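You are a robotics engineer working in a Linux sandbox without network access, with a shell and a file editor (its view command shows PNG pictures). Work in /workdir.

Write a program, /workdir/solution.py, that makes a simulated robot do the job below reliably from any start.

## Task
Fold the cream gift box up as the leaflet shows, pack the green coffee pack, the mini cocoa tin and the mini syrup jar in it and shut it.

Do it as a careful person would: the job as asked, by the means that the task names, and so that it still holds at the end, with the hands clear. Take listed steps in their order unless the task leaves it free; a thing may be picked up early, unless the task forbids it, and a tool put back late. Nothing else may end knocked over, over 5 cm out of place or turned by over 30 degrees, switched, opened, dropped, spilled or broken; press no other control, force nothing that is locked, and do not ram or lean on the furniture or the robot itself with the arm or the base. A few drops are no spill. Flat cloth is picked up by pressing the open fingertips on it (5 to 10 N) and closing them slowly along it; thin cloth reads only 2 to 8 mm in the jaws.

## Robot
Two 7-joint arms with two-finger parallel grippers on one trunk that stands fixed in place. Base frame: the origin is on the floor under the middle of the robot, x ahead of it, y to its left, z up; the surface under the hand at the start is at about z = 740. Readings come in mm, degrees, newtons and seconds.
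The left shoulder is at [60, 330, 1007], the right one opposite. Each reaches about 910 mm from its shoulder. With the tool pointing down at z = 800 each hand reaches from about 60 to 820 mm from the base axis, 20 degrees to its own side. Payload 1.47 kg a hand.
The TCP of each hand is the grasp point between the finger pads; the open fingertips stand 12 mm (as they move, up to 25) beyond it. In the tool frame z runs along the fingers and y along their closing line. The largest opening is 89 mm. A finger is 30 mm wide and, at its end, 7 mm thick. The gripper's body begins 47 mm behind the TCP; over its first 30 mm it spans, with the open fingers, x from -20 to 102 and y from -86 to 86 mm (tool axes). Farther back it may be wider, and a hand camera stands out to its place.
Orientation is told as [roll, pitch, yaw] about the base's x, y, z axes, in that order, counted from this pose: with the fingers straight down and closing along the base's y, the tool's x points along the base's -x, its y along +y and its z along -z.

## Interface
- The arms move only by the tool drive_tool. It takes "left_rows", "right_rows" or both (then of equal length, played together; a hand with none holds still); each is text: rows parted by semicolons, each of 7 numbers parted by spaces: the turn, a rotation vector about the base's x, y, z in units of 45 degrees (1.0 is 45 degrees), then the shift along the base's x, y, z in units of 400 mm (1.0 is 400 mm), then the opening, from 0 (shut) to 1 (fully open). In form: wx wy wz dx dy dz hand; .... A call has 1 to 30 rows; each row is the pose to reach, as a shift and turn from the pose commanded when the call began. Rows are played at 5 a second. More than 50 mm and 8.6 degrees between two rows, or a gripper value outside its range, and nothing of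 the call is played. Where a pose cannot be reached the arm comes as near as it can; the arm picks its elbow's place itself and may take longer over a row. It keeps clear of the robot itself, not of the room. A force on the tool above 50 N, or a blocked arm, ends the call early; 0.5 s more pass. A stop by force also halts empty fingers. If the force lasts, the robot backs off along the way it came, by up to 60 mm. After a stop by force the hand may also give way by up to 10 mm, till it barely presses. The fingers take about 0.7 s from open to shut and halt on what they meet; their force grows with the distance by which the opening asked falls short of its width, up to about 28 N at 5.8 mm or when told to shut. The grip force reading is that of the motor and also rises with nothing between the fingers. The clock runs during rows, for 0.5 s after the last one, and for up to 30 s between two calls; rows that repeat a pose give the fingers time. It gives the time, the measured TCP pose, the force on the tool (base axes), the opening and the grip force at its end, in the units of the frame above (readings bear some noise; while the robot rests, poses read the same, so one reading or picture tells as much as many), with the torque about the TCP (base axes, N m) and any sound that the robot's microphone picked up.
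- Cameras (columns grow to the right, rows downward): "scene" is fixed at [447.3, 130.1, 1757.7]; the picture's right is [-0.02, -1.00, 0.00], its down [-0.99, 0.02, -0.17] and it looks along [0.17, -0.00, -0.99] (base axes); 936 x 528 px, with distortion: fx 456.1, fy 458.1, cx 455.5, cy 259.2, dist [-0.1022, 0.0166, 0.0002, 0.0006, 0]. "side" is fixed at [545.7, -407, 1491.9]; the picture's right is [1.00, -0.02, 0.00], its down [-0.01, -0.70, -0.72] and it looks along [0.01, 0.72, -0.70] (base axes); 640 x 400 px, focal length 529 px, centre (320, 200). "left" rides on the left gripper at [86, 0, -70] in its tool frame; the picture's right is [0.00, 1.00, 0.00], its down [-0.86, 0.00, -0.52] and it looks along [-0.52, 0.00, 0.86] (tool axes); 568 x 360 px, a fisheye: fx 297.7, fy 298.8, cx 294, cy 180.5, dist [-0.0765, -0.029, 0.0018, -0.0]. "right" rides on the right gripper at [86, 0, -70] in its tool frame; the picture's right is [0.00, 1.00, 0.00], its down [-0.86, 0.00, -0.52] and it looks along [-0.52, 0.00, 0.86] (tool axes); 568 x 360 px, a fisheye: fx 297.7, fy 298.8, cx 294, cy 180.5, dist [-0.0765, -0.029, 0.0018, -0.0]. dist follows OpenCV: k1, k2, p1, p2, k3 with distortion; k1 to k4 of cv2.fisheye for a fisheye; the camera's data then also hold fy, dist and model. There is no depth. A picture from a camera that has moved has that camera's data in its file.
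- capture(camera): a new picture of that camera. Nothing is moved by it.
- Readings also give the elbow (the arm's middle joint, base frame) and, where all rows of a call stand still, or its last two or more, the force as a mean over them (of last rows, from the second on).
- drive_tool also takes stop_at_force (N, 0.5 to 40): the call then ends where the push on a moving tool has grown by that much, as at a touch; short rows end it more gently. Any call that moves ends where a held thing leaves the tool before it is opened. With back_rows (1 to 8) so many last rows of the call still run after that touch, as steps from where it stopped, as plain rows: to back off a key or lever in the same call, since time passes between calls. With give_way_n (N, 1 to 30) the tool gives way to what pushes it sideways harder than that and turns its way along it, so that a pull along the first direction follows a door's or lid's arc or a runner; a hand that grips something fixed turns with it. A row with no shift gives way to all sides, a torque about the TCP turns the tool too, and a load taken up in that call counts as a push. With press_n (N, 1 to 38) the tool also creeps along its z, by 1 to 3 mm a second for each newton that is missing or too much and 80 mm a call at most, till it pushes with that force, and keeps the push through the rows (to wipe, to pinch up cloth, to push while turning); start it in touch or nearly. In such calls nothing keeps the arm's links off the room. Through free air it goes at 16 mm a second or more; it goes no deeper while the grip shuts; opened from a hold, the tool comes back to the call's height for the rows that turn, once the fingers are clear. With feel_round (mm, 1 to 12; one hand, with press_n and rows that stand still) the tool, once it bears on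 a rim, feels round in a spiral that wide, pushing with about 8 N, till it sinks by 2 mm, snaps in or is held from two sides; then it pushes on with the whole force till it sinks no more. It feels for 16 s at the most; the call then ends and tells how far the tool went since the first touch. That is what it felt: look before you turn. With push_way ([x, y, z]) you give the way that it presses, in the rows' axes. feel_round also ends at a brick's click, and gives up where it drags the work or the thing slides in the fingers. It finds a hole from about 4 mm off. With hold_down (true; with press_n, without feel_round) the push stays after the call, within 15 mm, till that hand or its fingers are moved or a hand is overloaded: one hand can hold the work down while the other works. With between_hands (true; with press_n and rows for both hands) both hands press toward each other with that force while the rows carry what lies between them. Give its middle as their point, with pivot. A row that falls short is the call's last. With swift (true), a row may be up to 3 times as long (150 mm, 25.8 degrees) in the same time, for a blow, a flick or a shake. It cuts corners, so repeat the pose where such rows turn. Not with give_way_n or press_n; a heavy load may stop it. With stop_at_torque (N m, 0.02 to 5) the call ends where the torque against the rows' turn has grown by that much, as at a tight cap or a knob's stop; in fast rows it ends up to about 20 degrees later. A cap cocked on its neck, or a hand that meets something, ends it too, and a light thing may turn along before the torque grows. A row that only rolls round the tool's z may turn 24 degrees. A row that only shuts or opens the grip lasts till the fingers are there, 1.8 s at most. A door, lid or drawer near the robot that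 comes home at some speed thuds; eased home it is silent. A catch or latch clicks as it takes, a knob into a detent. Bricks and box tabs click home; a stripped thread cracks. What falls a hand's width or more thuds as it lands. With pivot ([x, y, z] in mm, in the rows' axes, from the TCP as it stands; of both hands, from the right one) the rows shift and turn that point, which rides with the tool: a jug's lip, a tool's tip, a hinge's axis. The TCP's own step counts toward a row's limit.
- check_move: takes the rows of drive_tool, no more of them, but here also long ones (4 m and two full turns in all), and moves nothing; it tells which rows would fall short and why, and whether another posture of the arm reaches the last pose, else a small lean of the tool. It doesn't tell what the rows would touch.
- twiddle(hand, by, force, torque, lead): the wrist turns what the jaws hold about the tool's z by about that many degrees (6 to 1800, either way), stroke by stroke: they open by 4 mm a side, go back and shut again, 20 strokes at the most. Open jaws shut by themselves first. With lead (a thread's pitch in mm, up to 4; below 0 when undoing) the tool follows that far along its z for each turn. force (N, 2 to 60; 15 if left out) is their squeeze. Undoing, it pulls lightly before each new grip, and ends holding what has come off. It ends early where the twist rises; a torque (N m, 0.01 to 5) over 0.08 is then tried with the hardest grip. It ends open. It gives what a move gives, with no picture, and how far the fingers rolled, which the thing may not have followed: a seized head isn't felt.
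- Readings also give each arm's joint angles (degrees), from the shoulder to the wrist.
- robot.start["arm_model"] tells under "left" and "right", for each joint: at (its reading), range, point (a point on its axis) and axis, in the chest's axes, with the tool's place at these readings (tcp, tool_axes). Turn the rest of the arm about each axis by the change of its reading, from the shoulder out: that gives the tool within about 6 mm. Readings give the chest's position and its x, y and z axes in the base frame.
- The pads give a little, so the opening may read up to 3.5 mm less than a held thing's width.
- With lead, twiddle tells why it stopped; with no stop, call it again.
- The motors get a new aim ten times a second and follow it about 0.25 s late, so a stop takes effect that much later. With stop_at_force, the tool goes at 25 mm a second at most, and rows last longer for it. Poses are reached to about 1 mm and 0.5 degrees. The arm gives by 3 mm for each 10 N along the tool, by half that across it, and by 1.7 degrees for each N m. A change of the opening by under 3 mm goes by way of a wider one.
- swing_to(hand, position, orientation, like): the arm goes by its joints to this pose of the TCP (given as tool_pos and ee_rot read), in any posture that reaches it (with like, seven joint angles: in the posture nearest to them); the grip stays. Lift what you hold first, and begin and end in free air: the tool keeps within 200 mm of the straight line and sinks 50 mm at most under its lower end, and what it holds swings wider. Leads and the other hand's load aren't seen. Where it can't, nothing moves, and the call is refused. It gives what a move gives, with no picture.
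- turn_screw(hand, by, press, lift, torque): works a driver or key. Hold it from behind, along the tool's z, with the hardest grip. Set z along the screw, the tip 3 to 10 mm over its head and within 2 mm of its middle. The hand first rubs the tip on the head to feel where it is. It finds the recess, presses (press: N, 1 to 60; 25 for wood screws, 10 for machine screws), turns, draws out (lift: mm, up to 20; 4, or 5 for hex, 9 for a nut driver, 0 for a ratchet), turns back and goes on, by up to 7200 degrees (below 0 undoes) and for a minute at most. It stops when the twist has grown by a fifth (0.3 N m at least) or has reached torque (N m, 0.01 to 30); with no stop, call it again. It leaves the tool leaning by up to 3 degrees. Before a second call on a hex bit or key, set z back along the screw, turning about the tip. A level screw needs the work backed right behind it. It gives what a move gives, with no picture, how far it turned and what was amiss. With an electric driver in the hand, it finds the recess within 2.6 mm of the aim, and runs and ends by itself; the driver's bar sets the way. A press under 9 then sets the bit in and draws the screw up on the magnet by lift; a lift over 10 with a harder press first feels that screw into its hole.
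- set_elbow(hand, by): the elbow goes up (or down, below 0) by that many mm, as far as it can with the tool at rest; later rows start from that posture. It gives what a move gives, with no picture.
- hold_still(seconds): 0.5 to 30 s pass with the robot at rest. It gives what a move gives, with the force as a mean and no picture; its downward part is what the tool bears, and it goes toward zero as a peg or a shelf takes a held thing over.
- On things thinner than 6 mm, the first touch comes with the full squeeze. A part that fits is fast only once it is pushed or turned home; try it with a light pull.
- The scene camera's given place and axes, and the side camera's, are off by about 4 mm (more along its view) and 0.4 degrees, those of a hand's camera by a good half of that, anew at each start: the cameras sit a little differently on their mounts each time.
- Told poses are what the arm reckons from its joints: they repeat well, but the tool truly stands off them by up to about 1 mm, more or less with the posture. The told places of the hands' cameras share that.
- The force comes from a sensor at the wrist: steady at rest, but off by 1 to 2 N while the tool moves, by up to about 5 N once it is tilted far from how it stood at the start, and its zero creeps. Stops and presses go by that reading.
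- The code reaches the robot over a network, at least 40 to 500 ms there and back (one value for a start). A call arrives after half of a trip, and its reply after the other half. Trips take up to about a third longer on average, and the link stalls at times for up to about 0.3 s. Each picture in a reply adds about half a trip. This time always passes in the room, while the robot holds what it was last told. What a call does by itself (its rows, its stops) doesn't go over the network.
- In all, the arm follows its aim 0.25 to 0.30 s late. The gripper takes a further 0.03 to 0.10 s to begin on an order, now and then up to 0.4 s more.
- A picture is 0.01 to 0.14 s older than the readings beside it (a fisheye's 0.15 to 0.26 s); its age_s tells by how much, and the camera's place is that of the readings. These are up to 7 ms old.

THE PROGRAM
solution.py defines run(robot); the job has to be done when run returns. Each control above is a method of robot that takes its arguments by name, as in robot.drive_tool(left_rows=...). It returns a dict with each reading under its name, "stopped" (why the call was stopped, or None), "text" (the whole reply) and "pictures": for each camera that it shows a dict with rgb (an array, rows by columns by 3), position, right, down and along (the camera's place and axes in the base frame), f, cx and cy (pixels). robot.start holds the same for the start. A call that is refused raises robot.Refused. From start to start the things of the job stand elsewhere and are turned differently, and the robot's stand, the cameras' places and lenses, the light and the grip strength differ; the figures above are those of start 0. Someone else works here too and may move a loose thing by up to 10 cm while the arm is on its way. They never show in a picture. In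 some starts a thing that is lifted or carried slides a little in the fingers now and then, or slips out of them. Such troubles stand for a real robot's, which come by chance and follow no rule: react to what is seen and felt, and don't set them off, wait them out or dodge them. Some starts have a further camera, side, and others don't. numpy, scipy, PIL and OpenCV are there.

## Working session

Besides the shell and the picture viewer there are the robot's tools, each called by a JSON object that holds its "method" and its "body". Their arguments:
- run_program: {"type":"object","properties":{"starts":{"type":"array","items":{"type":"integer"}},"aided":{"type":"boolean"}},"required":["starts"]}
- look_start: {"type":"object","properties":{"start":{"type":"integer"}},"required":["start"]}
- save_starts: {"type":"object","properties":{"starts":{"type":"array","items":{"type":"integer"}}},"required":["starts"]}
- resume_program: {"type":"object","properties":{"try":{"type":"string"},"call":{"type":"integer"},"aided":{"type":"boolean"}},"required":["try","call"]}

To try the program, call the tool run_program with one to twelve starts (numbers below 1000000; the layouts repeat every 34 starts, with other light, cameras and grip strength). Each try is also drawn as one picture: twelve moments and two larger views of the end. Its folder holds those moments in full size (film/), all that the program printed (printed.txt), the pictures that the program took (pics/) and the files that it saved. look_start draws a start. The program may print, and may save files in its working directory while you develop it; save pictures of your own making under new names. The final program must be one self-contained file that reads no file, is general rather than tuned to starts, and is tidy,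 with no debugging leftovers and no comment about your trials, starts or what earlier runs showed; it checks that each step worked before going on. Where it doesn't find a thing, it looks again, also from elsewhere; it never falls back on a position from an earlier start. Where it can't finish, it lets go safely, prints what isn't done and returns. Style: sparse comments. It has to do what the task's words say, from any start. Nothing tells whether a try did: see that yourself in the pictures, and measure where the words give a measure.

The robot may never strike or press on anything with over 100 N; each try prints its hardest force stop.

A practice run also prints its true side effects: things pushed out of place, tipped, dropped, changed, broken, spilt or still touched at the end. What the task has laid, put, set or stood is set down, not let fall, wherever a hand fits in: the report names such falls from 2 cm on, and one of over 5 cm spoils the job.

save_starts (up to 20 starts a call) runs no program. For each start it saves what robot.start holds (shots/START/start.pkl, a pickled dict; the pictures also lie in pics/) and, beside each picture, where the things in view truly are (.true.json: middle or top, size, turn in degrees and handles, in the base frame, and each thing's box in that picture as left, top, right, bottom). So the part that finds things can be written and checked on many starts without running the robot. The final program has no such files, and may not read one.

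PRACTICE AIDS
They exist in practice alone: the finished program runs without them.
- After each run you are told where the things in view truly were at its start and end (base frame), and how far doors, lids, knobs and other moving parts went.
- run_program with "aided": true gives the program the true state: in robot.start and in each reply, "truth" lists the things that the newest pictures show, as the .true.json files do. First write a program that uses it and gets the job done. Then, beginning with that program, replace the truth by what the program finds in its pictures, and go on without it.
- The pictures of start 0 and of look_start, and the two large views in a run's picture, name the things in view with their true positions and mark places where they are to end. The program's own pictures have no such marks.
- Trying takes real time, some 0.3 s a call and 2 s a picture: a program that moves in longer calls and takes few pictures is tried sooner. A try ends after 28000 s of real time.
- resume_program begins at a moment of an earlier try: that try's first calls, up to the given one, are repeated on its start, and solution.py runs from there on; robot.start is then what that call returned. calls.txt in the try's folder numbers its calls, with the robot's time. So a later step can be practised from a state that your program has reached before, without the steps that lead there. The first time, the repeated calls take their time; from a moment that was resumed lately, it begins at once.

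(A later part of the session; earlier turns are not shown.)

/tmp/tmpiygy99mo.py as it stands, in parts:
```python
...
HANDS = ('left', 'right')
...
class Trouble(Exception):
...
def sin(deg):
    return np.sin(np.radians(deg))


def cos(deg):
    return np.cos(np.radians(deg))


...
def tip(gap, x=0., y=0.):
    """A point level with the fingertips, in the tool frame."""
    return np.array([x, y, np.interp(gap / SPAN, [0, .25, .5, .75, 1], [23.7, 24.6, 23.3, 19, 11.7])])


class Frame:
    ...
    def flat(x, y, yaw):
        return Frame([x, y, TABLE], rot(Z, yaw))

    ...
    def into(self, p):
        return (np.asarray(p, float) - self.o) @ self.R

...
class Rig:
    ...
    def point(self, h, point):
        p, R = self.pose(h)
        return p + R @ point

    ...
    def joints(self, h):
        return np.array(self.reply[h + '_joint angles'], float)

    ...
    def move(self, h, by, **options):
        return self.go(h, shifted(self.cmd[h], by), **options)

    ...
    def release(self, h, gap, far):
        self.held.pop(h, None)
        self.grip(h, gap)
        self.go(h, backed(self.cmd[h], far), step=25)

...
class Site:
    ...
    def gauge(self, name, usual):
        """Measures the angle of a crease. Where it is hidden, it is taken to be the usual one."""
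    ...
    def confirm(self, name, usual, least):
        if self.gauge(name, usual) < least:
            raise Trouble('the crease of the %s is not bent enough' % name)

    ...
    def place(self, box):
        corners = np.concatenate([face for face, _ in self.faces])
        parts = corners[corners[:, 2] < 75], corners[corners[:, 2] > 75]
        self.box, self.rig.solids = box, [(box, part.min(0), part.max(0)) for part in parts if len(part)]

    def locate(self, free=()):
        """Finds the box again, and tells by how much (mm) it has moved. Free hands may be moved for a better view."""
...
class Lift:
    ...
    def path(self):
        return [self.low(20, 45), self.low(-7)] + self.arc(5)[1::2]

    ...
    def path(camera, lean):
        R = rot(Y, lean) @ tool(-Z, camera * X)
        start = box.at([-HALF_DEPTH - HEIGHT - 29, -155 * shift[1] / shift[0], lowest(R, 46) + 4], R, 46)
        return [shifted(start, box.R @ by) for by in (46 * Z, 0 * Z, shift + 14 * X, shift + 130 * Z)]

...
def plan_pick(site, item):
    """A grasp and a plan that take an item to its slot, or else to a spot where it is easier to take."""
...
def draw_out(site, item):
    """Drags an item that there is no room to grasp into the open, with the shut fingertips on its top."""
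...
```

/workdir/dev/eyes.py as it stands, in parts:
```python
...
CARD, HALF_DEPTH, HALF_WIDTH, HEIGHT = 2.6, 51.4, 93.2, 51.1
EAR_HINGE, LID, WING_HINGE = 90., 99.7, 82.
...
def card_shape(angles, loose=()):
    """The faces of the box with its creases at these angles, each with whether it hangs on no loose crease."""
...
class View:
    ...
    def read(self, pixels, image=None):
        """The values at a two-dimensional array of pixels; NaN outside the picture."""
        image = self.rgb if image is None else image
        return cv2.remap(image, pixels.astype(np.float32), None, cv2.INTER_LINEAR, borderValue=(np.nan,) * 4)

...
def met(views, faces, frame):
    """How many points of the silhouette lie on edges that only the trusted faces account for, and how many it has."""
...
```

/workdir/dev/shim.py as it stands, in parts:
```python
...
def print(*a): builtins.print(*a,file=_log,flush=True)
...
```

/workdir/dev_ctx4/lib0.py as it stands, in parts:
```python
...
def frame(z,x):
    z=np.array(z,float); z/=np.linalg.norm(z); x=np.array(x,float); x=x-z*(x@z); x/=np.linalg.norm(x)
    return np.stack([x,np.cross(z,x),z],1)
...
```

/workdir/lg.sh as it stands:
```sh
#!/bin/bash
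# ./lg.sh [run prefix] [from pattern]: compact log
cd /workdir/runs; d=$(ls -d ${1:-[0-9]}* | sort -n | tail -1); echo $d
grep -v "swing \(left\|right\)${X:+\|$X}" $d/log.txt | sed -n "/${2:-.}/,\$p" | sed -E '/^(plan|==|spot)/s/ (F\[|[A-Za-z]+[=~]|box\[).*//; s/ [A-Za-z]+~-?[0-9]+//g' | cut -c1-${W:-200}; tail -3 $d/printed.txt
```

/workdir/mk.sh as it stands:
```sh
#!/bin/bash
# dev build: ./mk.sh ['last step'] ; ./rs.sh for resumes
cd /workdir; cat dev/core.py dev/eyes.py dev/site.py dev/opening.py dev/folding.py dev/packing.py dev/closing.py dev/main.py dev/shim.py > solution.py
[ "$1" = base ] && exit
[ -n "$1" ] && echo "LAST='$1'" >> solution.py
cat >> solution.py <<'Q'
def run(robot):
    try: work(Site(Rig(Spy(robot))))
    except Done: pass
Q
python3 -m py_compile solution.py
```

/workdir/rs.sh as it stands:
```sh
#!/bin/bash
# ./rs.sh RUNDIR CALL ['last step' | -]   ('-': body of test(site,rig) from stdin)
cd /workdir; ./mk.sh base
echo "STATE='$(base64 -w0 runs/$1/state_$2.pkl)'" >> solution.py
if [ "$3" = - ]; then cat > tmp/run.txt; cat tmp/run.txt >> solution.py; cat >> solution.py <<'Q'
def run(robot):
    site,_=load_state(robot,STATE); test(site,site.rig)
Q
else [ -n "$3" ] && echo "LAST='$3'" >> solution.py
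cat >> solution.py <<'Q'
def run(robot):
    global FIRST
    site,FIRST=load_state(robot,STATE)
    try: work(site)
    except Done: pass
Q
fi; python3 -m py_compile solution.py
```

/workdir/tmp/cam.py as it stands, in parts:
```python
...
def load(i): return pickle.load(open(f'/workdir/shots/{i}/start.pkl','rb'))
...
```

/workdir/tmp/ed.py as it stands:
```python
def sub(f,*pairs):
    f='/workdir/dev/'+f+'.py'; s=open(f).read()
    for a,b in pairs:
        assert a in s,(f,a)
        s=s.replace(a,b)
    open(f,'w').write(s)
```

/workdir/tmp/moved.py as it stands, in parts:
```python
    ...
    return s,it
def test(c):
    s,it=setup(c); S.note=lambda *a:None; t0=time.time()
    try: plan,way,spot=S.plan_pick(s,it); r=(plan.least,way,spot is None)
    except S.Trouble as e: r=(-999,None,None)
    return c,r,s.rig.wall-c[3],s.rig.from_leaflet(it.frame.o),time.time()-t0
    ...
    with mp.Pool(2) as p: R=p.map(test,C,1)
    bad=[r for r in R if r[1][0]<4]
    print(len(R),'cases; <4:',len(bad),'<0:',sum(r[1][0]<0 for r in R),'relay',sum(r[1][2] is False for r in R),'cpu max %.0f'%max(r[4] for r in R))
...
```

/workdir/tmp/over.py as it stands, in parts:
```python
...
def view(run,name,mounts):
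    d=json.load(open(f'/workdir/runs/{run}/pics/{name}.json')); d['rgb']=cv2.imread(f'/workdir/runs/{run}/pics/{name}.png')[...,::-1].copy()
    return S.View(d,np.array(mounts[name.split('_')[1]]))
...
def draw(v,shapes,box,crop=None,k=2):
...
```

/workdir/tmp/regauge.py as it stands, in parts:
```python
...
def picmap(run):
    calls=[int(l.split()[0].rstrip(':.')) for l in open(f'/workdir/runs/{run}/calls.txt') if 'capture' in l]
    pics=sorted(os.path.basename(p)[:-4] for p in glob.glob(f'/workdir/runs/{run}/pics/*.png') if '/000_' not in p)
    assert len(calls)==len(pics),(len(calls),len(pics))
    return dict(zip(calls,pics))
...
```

```bash
cd /workdir && cat > tmp/t3.py <<'E'
from over import *
from regauge import picmap
import re
ims=[]
for run in ('065_start134','065_start109','065_start113'):
    L=open(f'/workdir/runs/{run}/log.txt').read().split('\n'); i=[k for k,l in enumerate(L) if l.startswith('lid angle')][-1]
    m=re.match(r'locate \[ *(\S+) +(\S+) *\] (\S+) share (\S+)/(\S+) c(\d+)',L[i-1]); print(L[i-1][:150]); c=int(m.group(6)); box=S.Frame.flat(*map(float,m.groups()[:3]))
    d=pickle.load(open(sorted(glob.glob(f'/workdir/runs/{run}/state_???.pkl'))[-1],'rb')); v=view(run,picmap(run)[c],d['mounts'])
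    sh=S.card_shape({**d['angles'],'back':91,'lid':88,'tuck':92}); ims.append([draw(v,[],box),draw(v,[(sh[::2],(0,255,0))],box)])
cv2.imwrite('/workdir/tmp/a.png',cv2.resize(np.vstack([np.hstack(i) for i in ims]),None,fx=.8,fy=.8))
E
cd tmp; python3 t3.py
```

```text
locate [483.4  31.5] 2.7 share 0.69/0.67 c373 t580 F=84 B=92 lid=89 tuck=90 Lfe~89 Lbe~89 Lo~89 Lt=90 Li~89 Lw~90 Rfe=89 Rbe=89 Ro=89 Rt=93 Ri=87 Rw=8
locate [469.6  18.7] 1.0 share 0.51/0.51 c373 t757 F=84 B=92 lid=89 tuck=90 Lfe~89 Lbe~89 Lo~89 Lt=90 Li~90 Lw~91 Rfe=89 Rbe=89 Ro=89 Rt=91 Ri=88 Rw=9
locate [473.6 -41.8] 2.4 share 0.93/0.92 c593 t969 F=83 B=91 lid=89 tuck=90 Lfe~89 Lbe~89 Lo~89 Lt=86 Li~93 Lw~90 Rfe=89 Rbe=89 Ro=89 Rt=88 Ri=92 Rw=9
```

View /workdir/tmp/a.png

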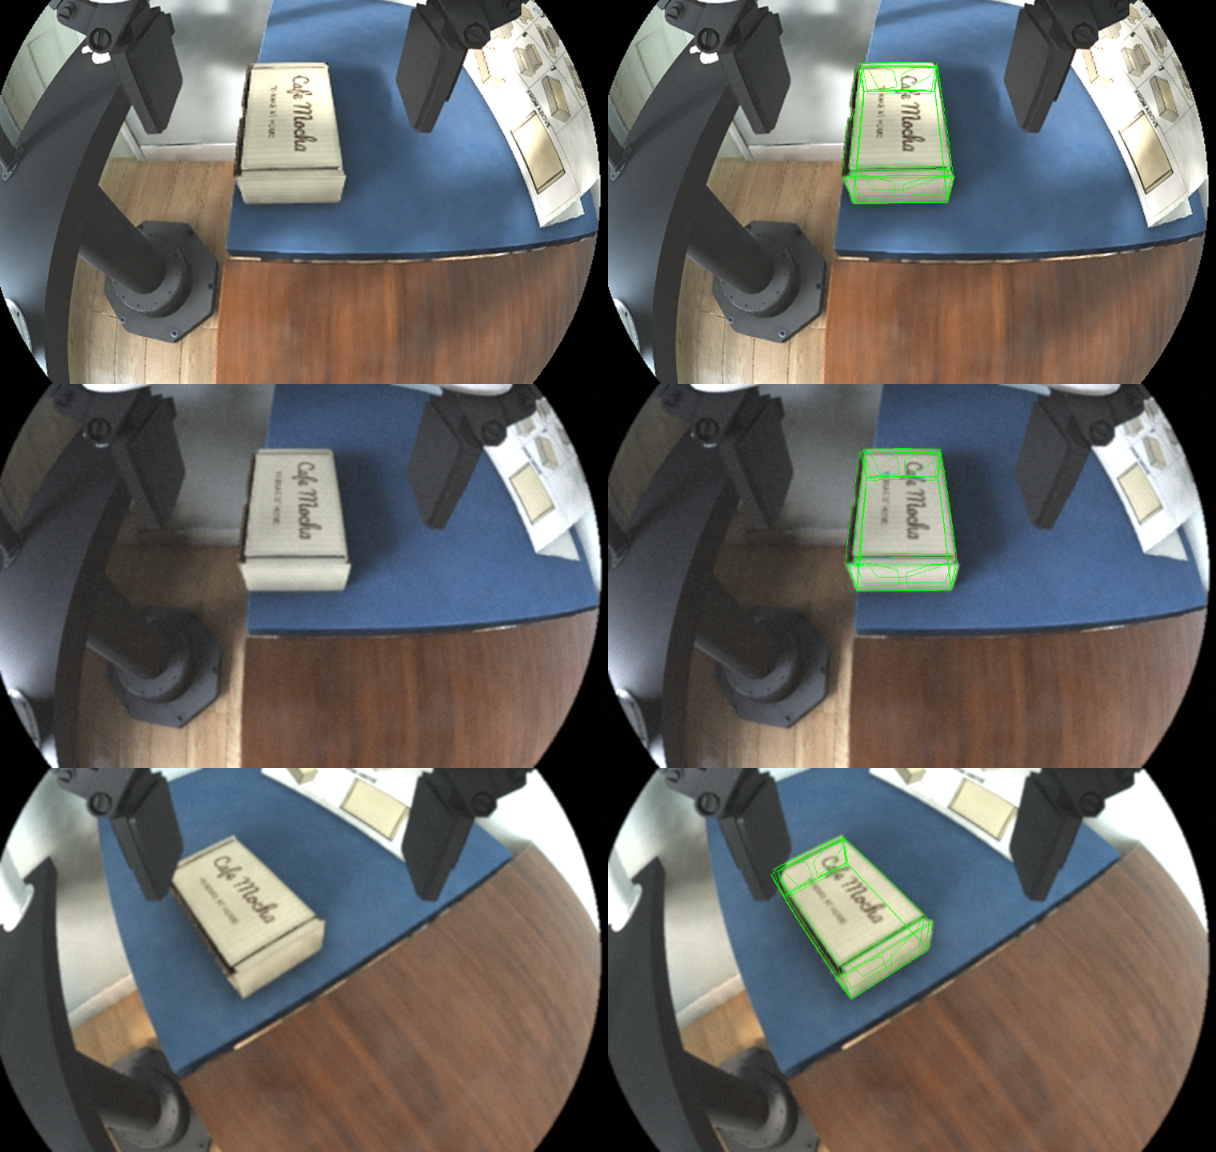

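```bash
cd /workdir && sed -n '/^def take_ears/,/^def roll_over/p' dev/folding.py; python3 - <<'E'
import re,glob,json,numpy as np
from scipy.spatial.transform import Rotation
for d in sorted(glob.glob('/workdir/runs/06[45]*')):
    J={j[0]:j for j in map(json.loads,open(d+'/joints.txt'))}
    for l in open(d+'/log.txt'):
        m=re.match(r'ears R c(\d+) .*box\[(-?\d+), (-?\d+), \d+\] (-?\d+)',l)
        if m:
            c,x,y,a=map(float,m.groups()); j=J[int(c)]; R=Rotation.from_euler('xyz',j[3],degrees=True).as_matrix()@np.diag([-1,1,-1]); p=np.array(j[2])+R@[0,0,23.7]-[x,y,0]
            print(d[-8:],'%.1f'%(p[0]*np.cos(np.radians(a))+p[1]*np.sin(np.radians(a))),end='; ')
E
```

```text
def take_ears(site):
    """The right hand pinches both ears of its side and draws the back one down, which sets its wall upright."""
    hold_front(site, 'left')
    rig = site.rig

    def at(u, w, gap, v=EAR_HINGE):
        return site.box.at([u, -v, w], leaning(-1, -X, 0, 9), gap)

    for attempt in range(3):
        site.locate()
        rig.enter('right', [at(7, 80, 30, 96), at(7, 26, 30), at(0, 0, 0)])
        rig.go('right', at(7, 27, 30, 96), step=20, touch=15)
        rest = rig.force('right')
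        rig.go('right', at(7, 27, 10), step=4)
        rig.take('right', 'pair of ears', 1.5, 6.5)
        draw_down(site, 'right', max(8, 28 - .75 * (90 - site.angles['back'])), rest, 1)
        note(rig, 'ears', 'right')
        if site.gauge('back', 86) > 80:
            rig.release('left', 24, 90)
            site.locate()
            return site.confirm('front', 90, 80)
        rig.release('right', 30, 70)
        site.gauge('back', 68)
    raise Trouble('the back wall could not be drawn upright')


def roll_over(site, side):
_start12 -51.1; _start13 -51.1; _start22 -50.8; 4_start6 -51.9; start102 -50.6; start107 -51.9; start109 -51.5; start113 -50.9; start113 -51.3; start113 -50.2; start113 -51.1; start113 -50.9; start122 -50.5; start123 -50.6; start133 -49.3; start134 -51.2; 
```

```bash
cd /workdir && python3 - <<'E'
import sys; sys.path.insert(0,'tmp')
from ed import sub
sub('folding',
("""        if site.gauge('back', 86) > 80:
            rig.release('left', 24, 90)
            site.locate()
            return site.confirm('front', 90, 80)
        rig.release('right', 30, 70)
        site.gauge('back', 68)
""","""        front, ears = (site.box.into(rig.point(h, tip(0))) for h in HANDS)
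        site.place(site.box.sub([front[0] + HALF_DEPTH, ears[1] + EAR_HINGE, 0]))
        if site.gauge('back', 86) > 80:
            rig.release('left', 24, 90)
            return site.confirm('front', 90, 80)
        rig.release('right', 30, 70)
        site.gauge('back', 68)
        site.gauge('left wall', 30)
"""))
sub('site',
("""        if share > .4:
            item.frame = frame
        return share > .4
""","""        seen = share > (.25 if item.frame and np.linalg.norm(frame.o - item.frame.o) < 6 else .4)
        if seen:
            item.frame = frame
        return seen
"""))
sub('closing',("shares - .004 *","shares - .007 *"))
E
sed -i 's/try: plan,way,spot=S.plan_pick(s,it); r=(plan.least,way,spot is None)/try: plan,way,spot=pick(s,it); r=(plan.least,way,spot is None)/' tmp/moved.py
python3 - <<'E'
p='/workdir/tmp/moved.py'; s=open(p).read()
s=s.replace("def test(c):","""def pick(s,it):
    S.Rig.feel=lambda r,h,way,force,far,step:(r.move(h,way*8),force)[1]
    for k in range(4):
        c=S.plan_pick(s,it)
        if c: return c[0],c[1]+(k,),c[2]
        S.draw_out(s,it)
    raise S.Trouble('x')
def test(c):""").replace("bad=[r for r in R if r[1][0]<4]","bad=[r for r in R if r[1][0]<4 or r[1][1][3]]")
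open(p,'w').write(s)
E
./mk.sh; OMP_NUM_THREADS=1 python3 tmp/moved.py 12
```

```text
1224 cases; <4: 25 <0: 0 relay 80 cpu max 12
(1, 0) [834. 406. -85.] least 57 [95. 16. 42.  1.] wall 127 leaf 111 reach 778 cpu 3
(1, 0) [850. 447. -82.] least 51 [98. 16. 42.  2.] wall 85 leaf 115 reach 799 cpu 4
(1, 0) [842. 452. -84.] least 35 [96. 16. 42.  2.] wall 80 leaf 123 reach 792 cpu 5
(1, 0) [841. 465. -76.] least 16 [14. 16. 75.  1.] wall 67 leaf 107 reach 793 cpu 4
(1, 0) [832. 414. -83.] least 30 [97. 16. 42.  1.] wall 118 leaf 115 reach 776 cpu 3
(2, 0) [838. 384. 122.] least 22 [32.  5. 75.  1.] wall 100 leaf 88 reach 780 cpu 3
(2, 0) [862. 433. 130.] least 23 [40. 16. 75.  1.] wall 50 leaf 60 reach 809 cpu 5
(10, 1) [855. 494. 121.] least 34 [30. 16. 44.  1.] wall 43 leaf 103 reach 811 cpu 7
(12, 0) [798. 409.  83.] least 50 [83. 16. 42.  1.] wall 123 leaf 99 reach 742 cpu 3
(20, 0) [805. 563.  93.] least 66 [93. 16. 42.  1.] wall 76 leaf 86 reach 781 cpu 2
(21, 0) [855. 485.  96.] least 38 [96. 16. 42.  2.] wall 52 leaf 101 reach 810 cpu 5
(21, 0) [713. 395.  94.] least 66 [94. 16. 42.  1.] wall 143 leaf 184 reach 656 cpu 1
(21, 0) [796. 369.  79.] least 55 [79. 16. 42.  1.] wall 168 leaf 104 reach 737 cpu 3
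(21, 0) [818. 346.  82.] least 45 [82. 16. 42.  1.] wall 192 leaf 88 reach 758 cpu 3
(21, 0) [788. 368.  88.] least 46 [88. 16. 42.  1.] wall 169 leaf 98 reach 729 cpu 3
(23, 0) [768. 434.  72.] least 31 [72. 16. 42.  1.] wall 53 leaf 84 reach 715 cpu 2
(26, 0) [683. 439. -86.] least 36 [94. 16. 42.  1.] wall 53 leaf 138 reach 632 cpu 1
(26, 0) [686. 443. -77.] least 37 [103.  16.  42.   1.] wall 49 leaf 136 reach 636 cpu 1
(26, 2) [ 476.  450. -137.] least 2 [90. 28. 40.  0.] wall 42 leaf 369 reach 433 cpu 3
(29, 0) [779. 537.   1.] least 29 [ 1. 26. 42.  1.] wall 51 leaf 156 reach 748 cpu 4
(29, 0) [795. 528.  10.] least 29 [10. 16. 42.  1.] wall 60 leaf 153 reach 761 cpu 3
(29, 0) [781. 536.  10.] least 27 [10. 16. 42.  1.] wall 52 leaf 166 reach 750 cpu 3
(30, 1) [780. 545. 101.] least 17 [90. 16. 44.  1.] wall 42 leaf 50 reach 751 cpu 12
(33, 2) [812. 506.  80.] least 34 [30. 16. 40.  1.] wall 32 leaf 124 reach 773 cpu 11
(33, 2) [826. 379.  93.] least 24 [30. 16. 40.  1.] wall 160 leaf 92 reach 767 cpu 7
```

```bash
cd /workdir && ./rs.sh 065_start123 270 'pack the syrup jar'
```

```text
(no output)
```

{"method": "resume_program", "body": {"try": "065_start123", "call": 270, "aided": true}}

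```text
start 123: the program ran to its end; ended at 662 s after 122 calls; force stops 0; side effects: none; picture: runs/067_start123/film.png
truly, at the start (base frame, mm): cream gift box middle [601.0, 145.0, 741.0], turned 28.0 degrees; green coffee pack middle [780.0, 438.0, 756.0], turned -94.0 degrees; cream gift box inside top [599.0, 148.0, 743.0], turned 28.0 degrees; mini cocoa tin middle [660.0, 414.0, 758.0], turned 177.0 degrees; mini syrup jar middle [725.0, 319.0, 760.0], turned 59.0 degrees; cream gift box left front ear middle [539.0, 25.0, 741.0], turned to -0.0 degrees (shut 90.0, open 0.0); cream gift box left wall top middle [471.0, 75.0, 741.0], turned to -0.0 degrees (shut 90.0, open 0.0); cream gift box left inner wall middle [447.0, 61.0, 741.0], turned to 0.0 degrees (shut 90.0, open 0.0); cream gift box left outer wall middle [497.0, 88.0, 741.0], turned to -0.0 degrees (shut 90.0, open 0.0); cream gift box left back ear middle [467.0, 158.0, 741.0], turned to 0.0 degrees (shut 90.0, open 0.0); cream gift box front wall middle [638.0, 77.0, 741.0], turned to 0.0 degrees (shut 90.0, open 0.0); cream gift box back wall middle [565.0, 213.0, 741.0], turned to -0.0 degrees (shut 90.0, open 0.0); cream gift box left lid wing middle [440.0, 232.0, 741.0], turned to 0.0 degrees (shut 90.0, open 0.0); cream gift box right front ear middle [736.0, 132.0, 741.0], turned to -0.0 degrees (shut 90.0, open 0.0); cream gift box lid middle [529.0, 279.0, 741.0], turned to -0.0 degrees (shut 90.0, open 0.0); cream gift box tuck flap middle [495.0, 342.0, 741.0], turned to -0.0 degrees (shut 90.0, open 0.0)
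truly, at the end (base frame, mm): cream gift box middle [483.0, 16.0, 741.0], turned -89.0 degrees; green coffee pack middle [490.0, 67.0, 759.0], turned -89.0 degrees; cream gift box inside top [487.0, 16.0, 743.0], turned -89.0 degrees; mini cocoa tin middle [505.0, 11.0, 761.0], turned 144.0 degrees; mini syrup jar middle [472.0, -30.0, 763.0], turned 29.0 degrees; cream gift box right wall top middle [484.0, -74.0, 792.0], turned to 92.6 degrees (shut 90.0, open 0.0); cream gift box front wall middle [429.0, 15.0, 767.0], turned to 84.5 degrees (shut 90.0, open 0.0); cream gift box lid middle [543.0, 16.0, 842.0], turned to 0.1 degrees (shut 90.0, open 0.0); cream gift box right lid wing middle [544.0, -84.0, 843.0], turned to 0.1 degrees (shut 90.0, open 0.0); cream gift box right inner wall middle [484.0, -71.0, 767.0], turned to 86.6 degrees (shut 90.0, open 0.0); cream gift box right outer wall middle [484.0, -78.0, 767.0], turned to 89.4 degrees (shut 90.0, open 0.0); cream gift box tuck flap middle [549.0, 16.0, 914.0], turned to -0.4 degrees (shut 90.0, open 0.0); cream gift box right back ear middle [515.0, -74.0, 767.0], turned to 89.4 degrees (shut 90.0, open 0.0); cream gift box back wall middle [537.0, 16.0, 767.0], turned to 85.3 degrees (shut 90.0, open 0.0); cream gift box left wall top middle [482.0, 106.0, 792.0], turned to 92.7 degrees (shut 90.0, open 0.0); cream gift box left front ear middle [451.0, 106.0, 768.0], turned to 89.4 degrees (shut 90.0, open 0.0)
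truly, parts that move: cream gift box left front ear turns from 90 (shut) to 0 (open) degrees: -0 at the start, -0 to 89.4 on the way, 89.4 at the end; cream gift box left wall top turns from 90 (shut) to 0 (open) degrees: -0 at the start, -0 to 92.7 on the way, 92.7 at the end; cream gift box left inner wall turns from 90 (shut) to 0 (open) degrees: 0 at the start, 0 to 86.5 on the way, 86.5 at the end; cream gift box left outer wall turns from 90 (shut) to 0 (open) degrees: -0 at the start, -0 to 89.4 on the way, 89.4 at the end; cream gift box left back ear turns from 90 (shut) to 0 (open) degrees: 0 at the start, 0 to 89.4 on the way, 89.4 at the end; cream gift box front wall turns from 90 (shut) to 0 (open) degrees: 0 at the start, 0 to 84.6 on the way, 84.5 at the end; cream gift box back wall turns from 90 (shut) to 0 (open) degrees: -0 at the start, -0 to 85.3 on the way, 85.3 at the end; cream gift box left lid wing turns from 90 (shut) to 0 (open) degrees: 0 at the start, 0 to 0.7 on the way, 0.7 at the end
```

```bash
cd /workdir && W=120 ./lg.sh 067 | head -60; ./mk.sh
```

```text
067_start123
== pack the coffee pack c270 t474
spot coffee pack [841.1 492.2] 174 0.20 c271 t474
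plan 1 least 33 swing L c271 t474
spot coffee pack [841.4 492.3] 174 0.11 c275 t480
plan 0 least 31 swing L c276 t480
spot coffee pack [841.4 492.4] -7 0.46 c280 t490
plan 9 least 18 swing L c280 t490
plan 0 least 42 L c293 t518
spot coffee pack [784.5 460.4] 175 0.43 c295 t521
plan 4 least 32 L c295 t521
spot coffee pack [786.  463.6] 177 0.37 c297 t527
take coffee pack L c300 t533 F[-0.2  0.1 -0.2] gap74.9/27.8 Lbe=89 Rfe=89 Rbe=89 Ro=89 Rt=93 Ri=86 box[484, 18, 741] 0 t
down at -2.0 L c314 t551 F[-1.8  0.7  4.8] gap74.5/27.8 F=85 B=85 Lfe=89 Lbe=89 Lo=89 Lt=93 Li=86 Ri=86 box[484, 18, 741
spot coffee pack [483.2 275.7] 168 0.62 c317 t554
plan 0 least 18 swing L c317 t554
spot coffee pack [480.5 276.6] 167 0.50 c321 t561
take coffee pack L c324 t568 F[-0.2  0.2  2.3] gap41.3/27.7 F=85 B=85 Lfe=89 Lbe=89 Lo=89 Lt=93 Li=86 Ri=86 box[484, 18,
locate [484.2  17.8] 0.3 share 0.55/0.55 c327 t569 F=85 B=85 Lfe=89 Lbe=89 Lo=89 Lt=93 Li=86 Rt=93 box[484, 18, 741] 0 t
down at -2.0 L c341 t586 F[ 2.1 -0.3  3.2] gap41.3/27.9 F=85 B=85 Lfe=89 Lbe=89 Lo=89 Lt=93 Li=86 Rt=93 Ri=86 box[484, 1
== pack the cocoa tin c343 t589
spot cocoa tin [660.6 412.6] 9 0.96 c344 t589
plan 0 least 16 swing L c344 t589
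spot cocoa tin [660.2 413.4] -4 0.83 c348 t599
take cocoa tin L c351 t606 F[-0.2  0.  -0.3] gap43.3/28.1 B=85 Lfe=89 Lbe=89 Lo=89 Lt=93 Li=86 Rt=93 box[483, 18, 741] 0
locate [484.7  17.7] 0.8 share 0.47/0.45 c354 t610 F=84 B=85 Lfe=89 Lbe=89 Lo=89 Lt=93 Li=86 Rt=93 box[483, 18, 741] 0 t
down at 4.0 L c365 t624 F[-1.2  0.5  3.1] gap43.3/27.8 F=84 B=85 Lbe=89 Lt=93 Li=86 Rfe=89 Rbe=89 Ro=89 Rt=93 Ri=86 box[
== pack the syrup jar c367 t627
spot syrup jar [725.9 319.5] 3 0.69 c368 t627
plan 0 least 48 L c368 t627
spot syrup jar [724.2 319.1] 9 0.49 c370 t632
take syrup jar L c373 t638 F[-0.3 -0.1  0. ] gap39.8/27.9 B=85 Lfe=89 Lbe=89 Lo=89 Lt=93 Li=86 box[483, 18, 741] 0 t0
locate [484.8  17.7] 0.8 share 0.44/0.41 c376 t642 F=84 B=85 Lfe=89 Lbe=89 Lo=89 Lt=93 Li=86 Rt=93 box[483, 18, 741] 0 t
down at -2.0 L c390 t659 F[-0.8  1.1  3.3] gap39.8/27.8 F=84 B=85 Lt=93 Li=86 Rfe=89 Rbe=89 Ro=89 Rt=93 Ri=86 box[483, 1
```

```bash
cd /workdir && python3 - <<'E'
import sys; sys.path.insert(0,'tmp')
from ed import sub
sub('site',
("""        seen = share > (.25 if item.frame and np.linalg.norm(frame.o - item.frame.o) < 6 else .4)
        if seen:
            item.frame = frame
        return seen
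""","""        # A faint outline will do where a picture from elsewhere has shown the item in the same place.
        agreed = any(np.linalg.norm(place - frame.o) < 6 < np.linalg.norm(eye - view.told.o) for eye, place in item.sightings)
        item.sightings.append((view.told.o, frame.o))
        if share < (.1 if agreed else .4):
            return False
        item.frame = frame
        return True
"""))
sub('eyes',("self.frame, self.packed = None, False","self.frame, self.packed, self.sightings = None, False, []"))
E
./mk.sh
```

```text
(no output)
```

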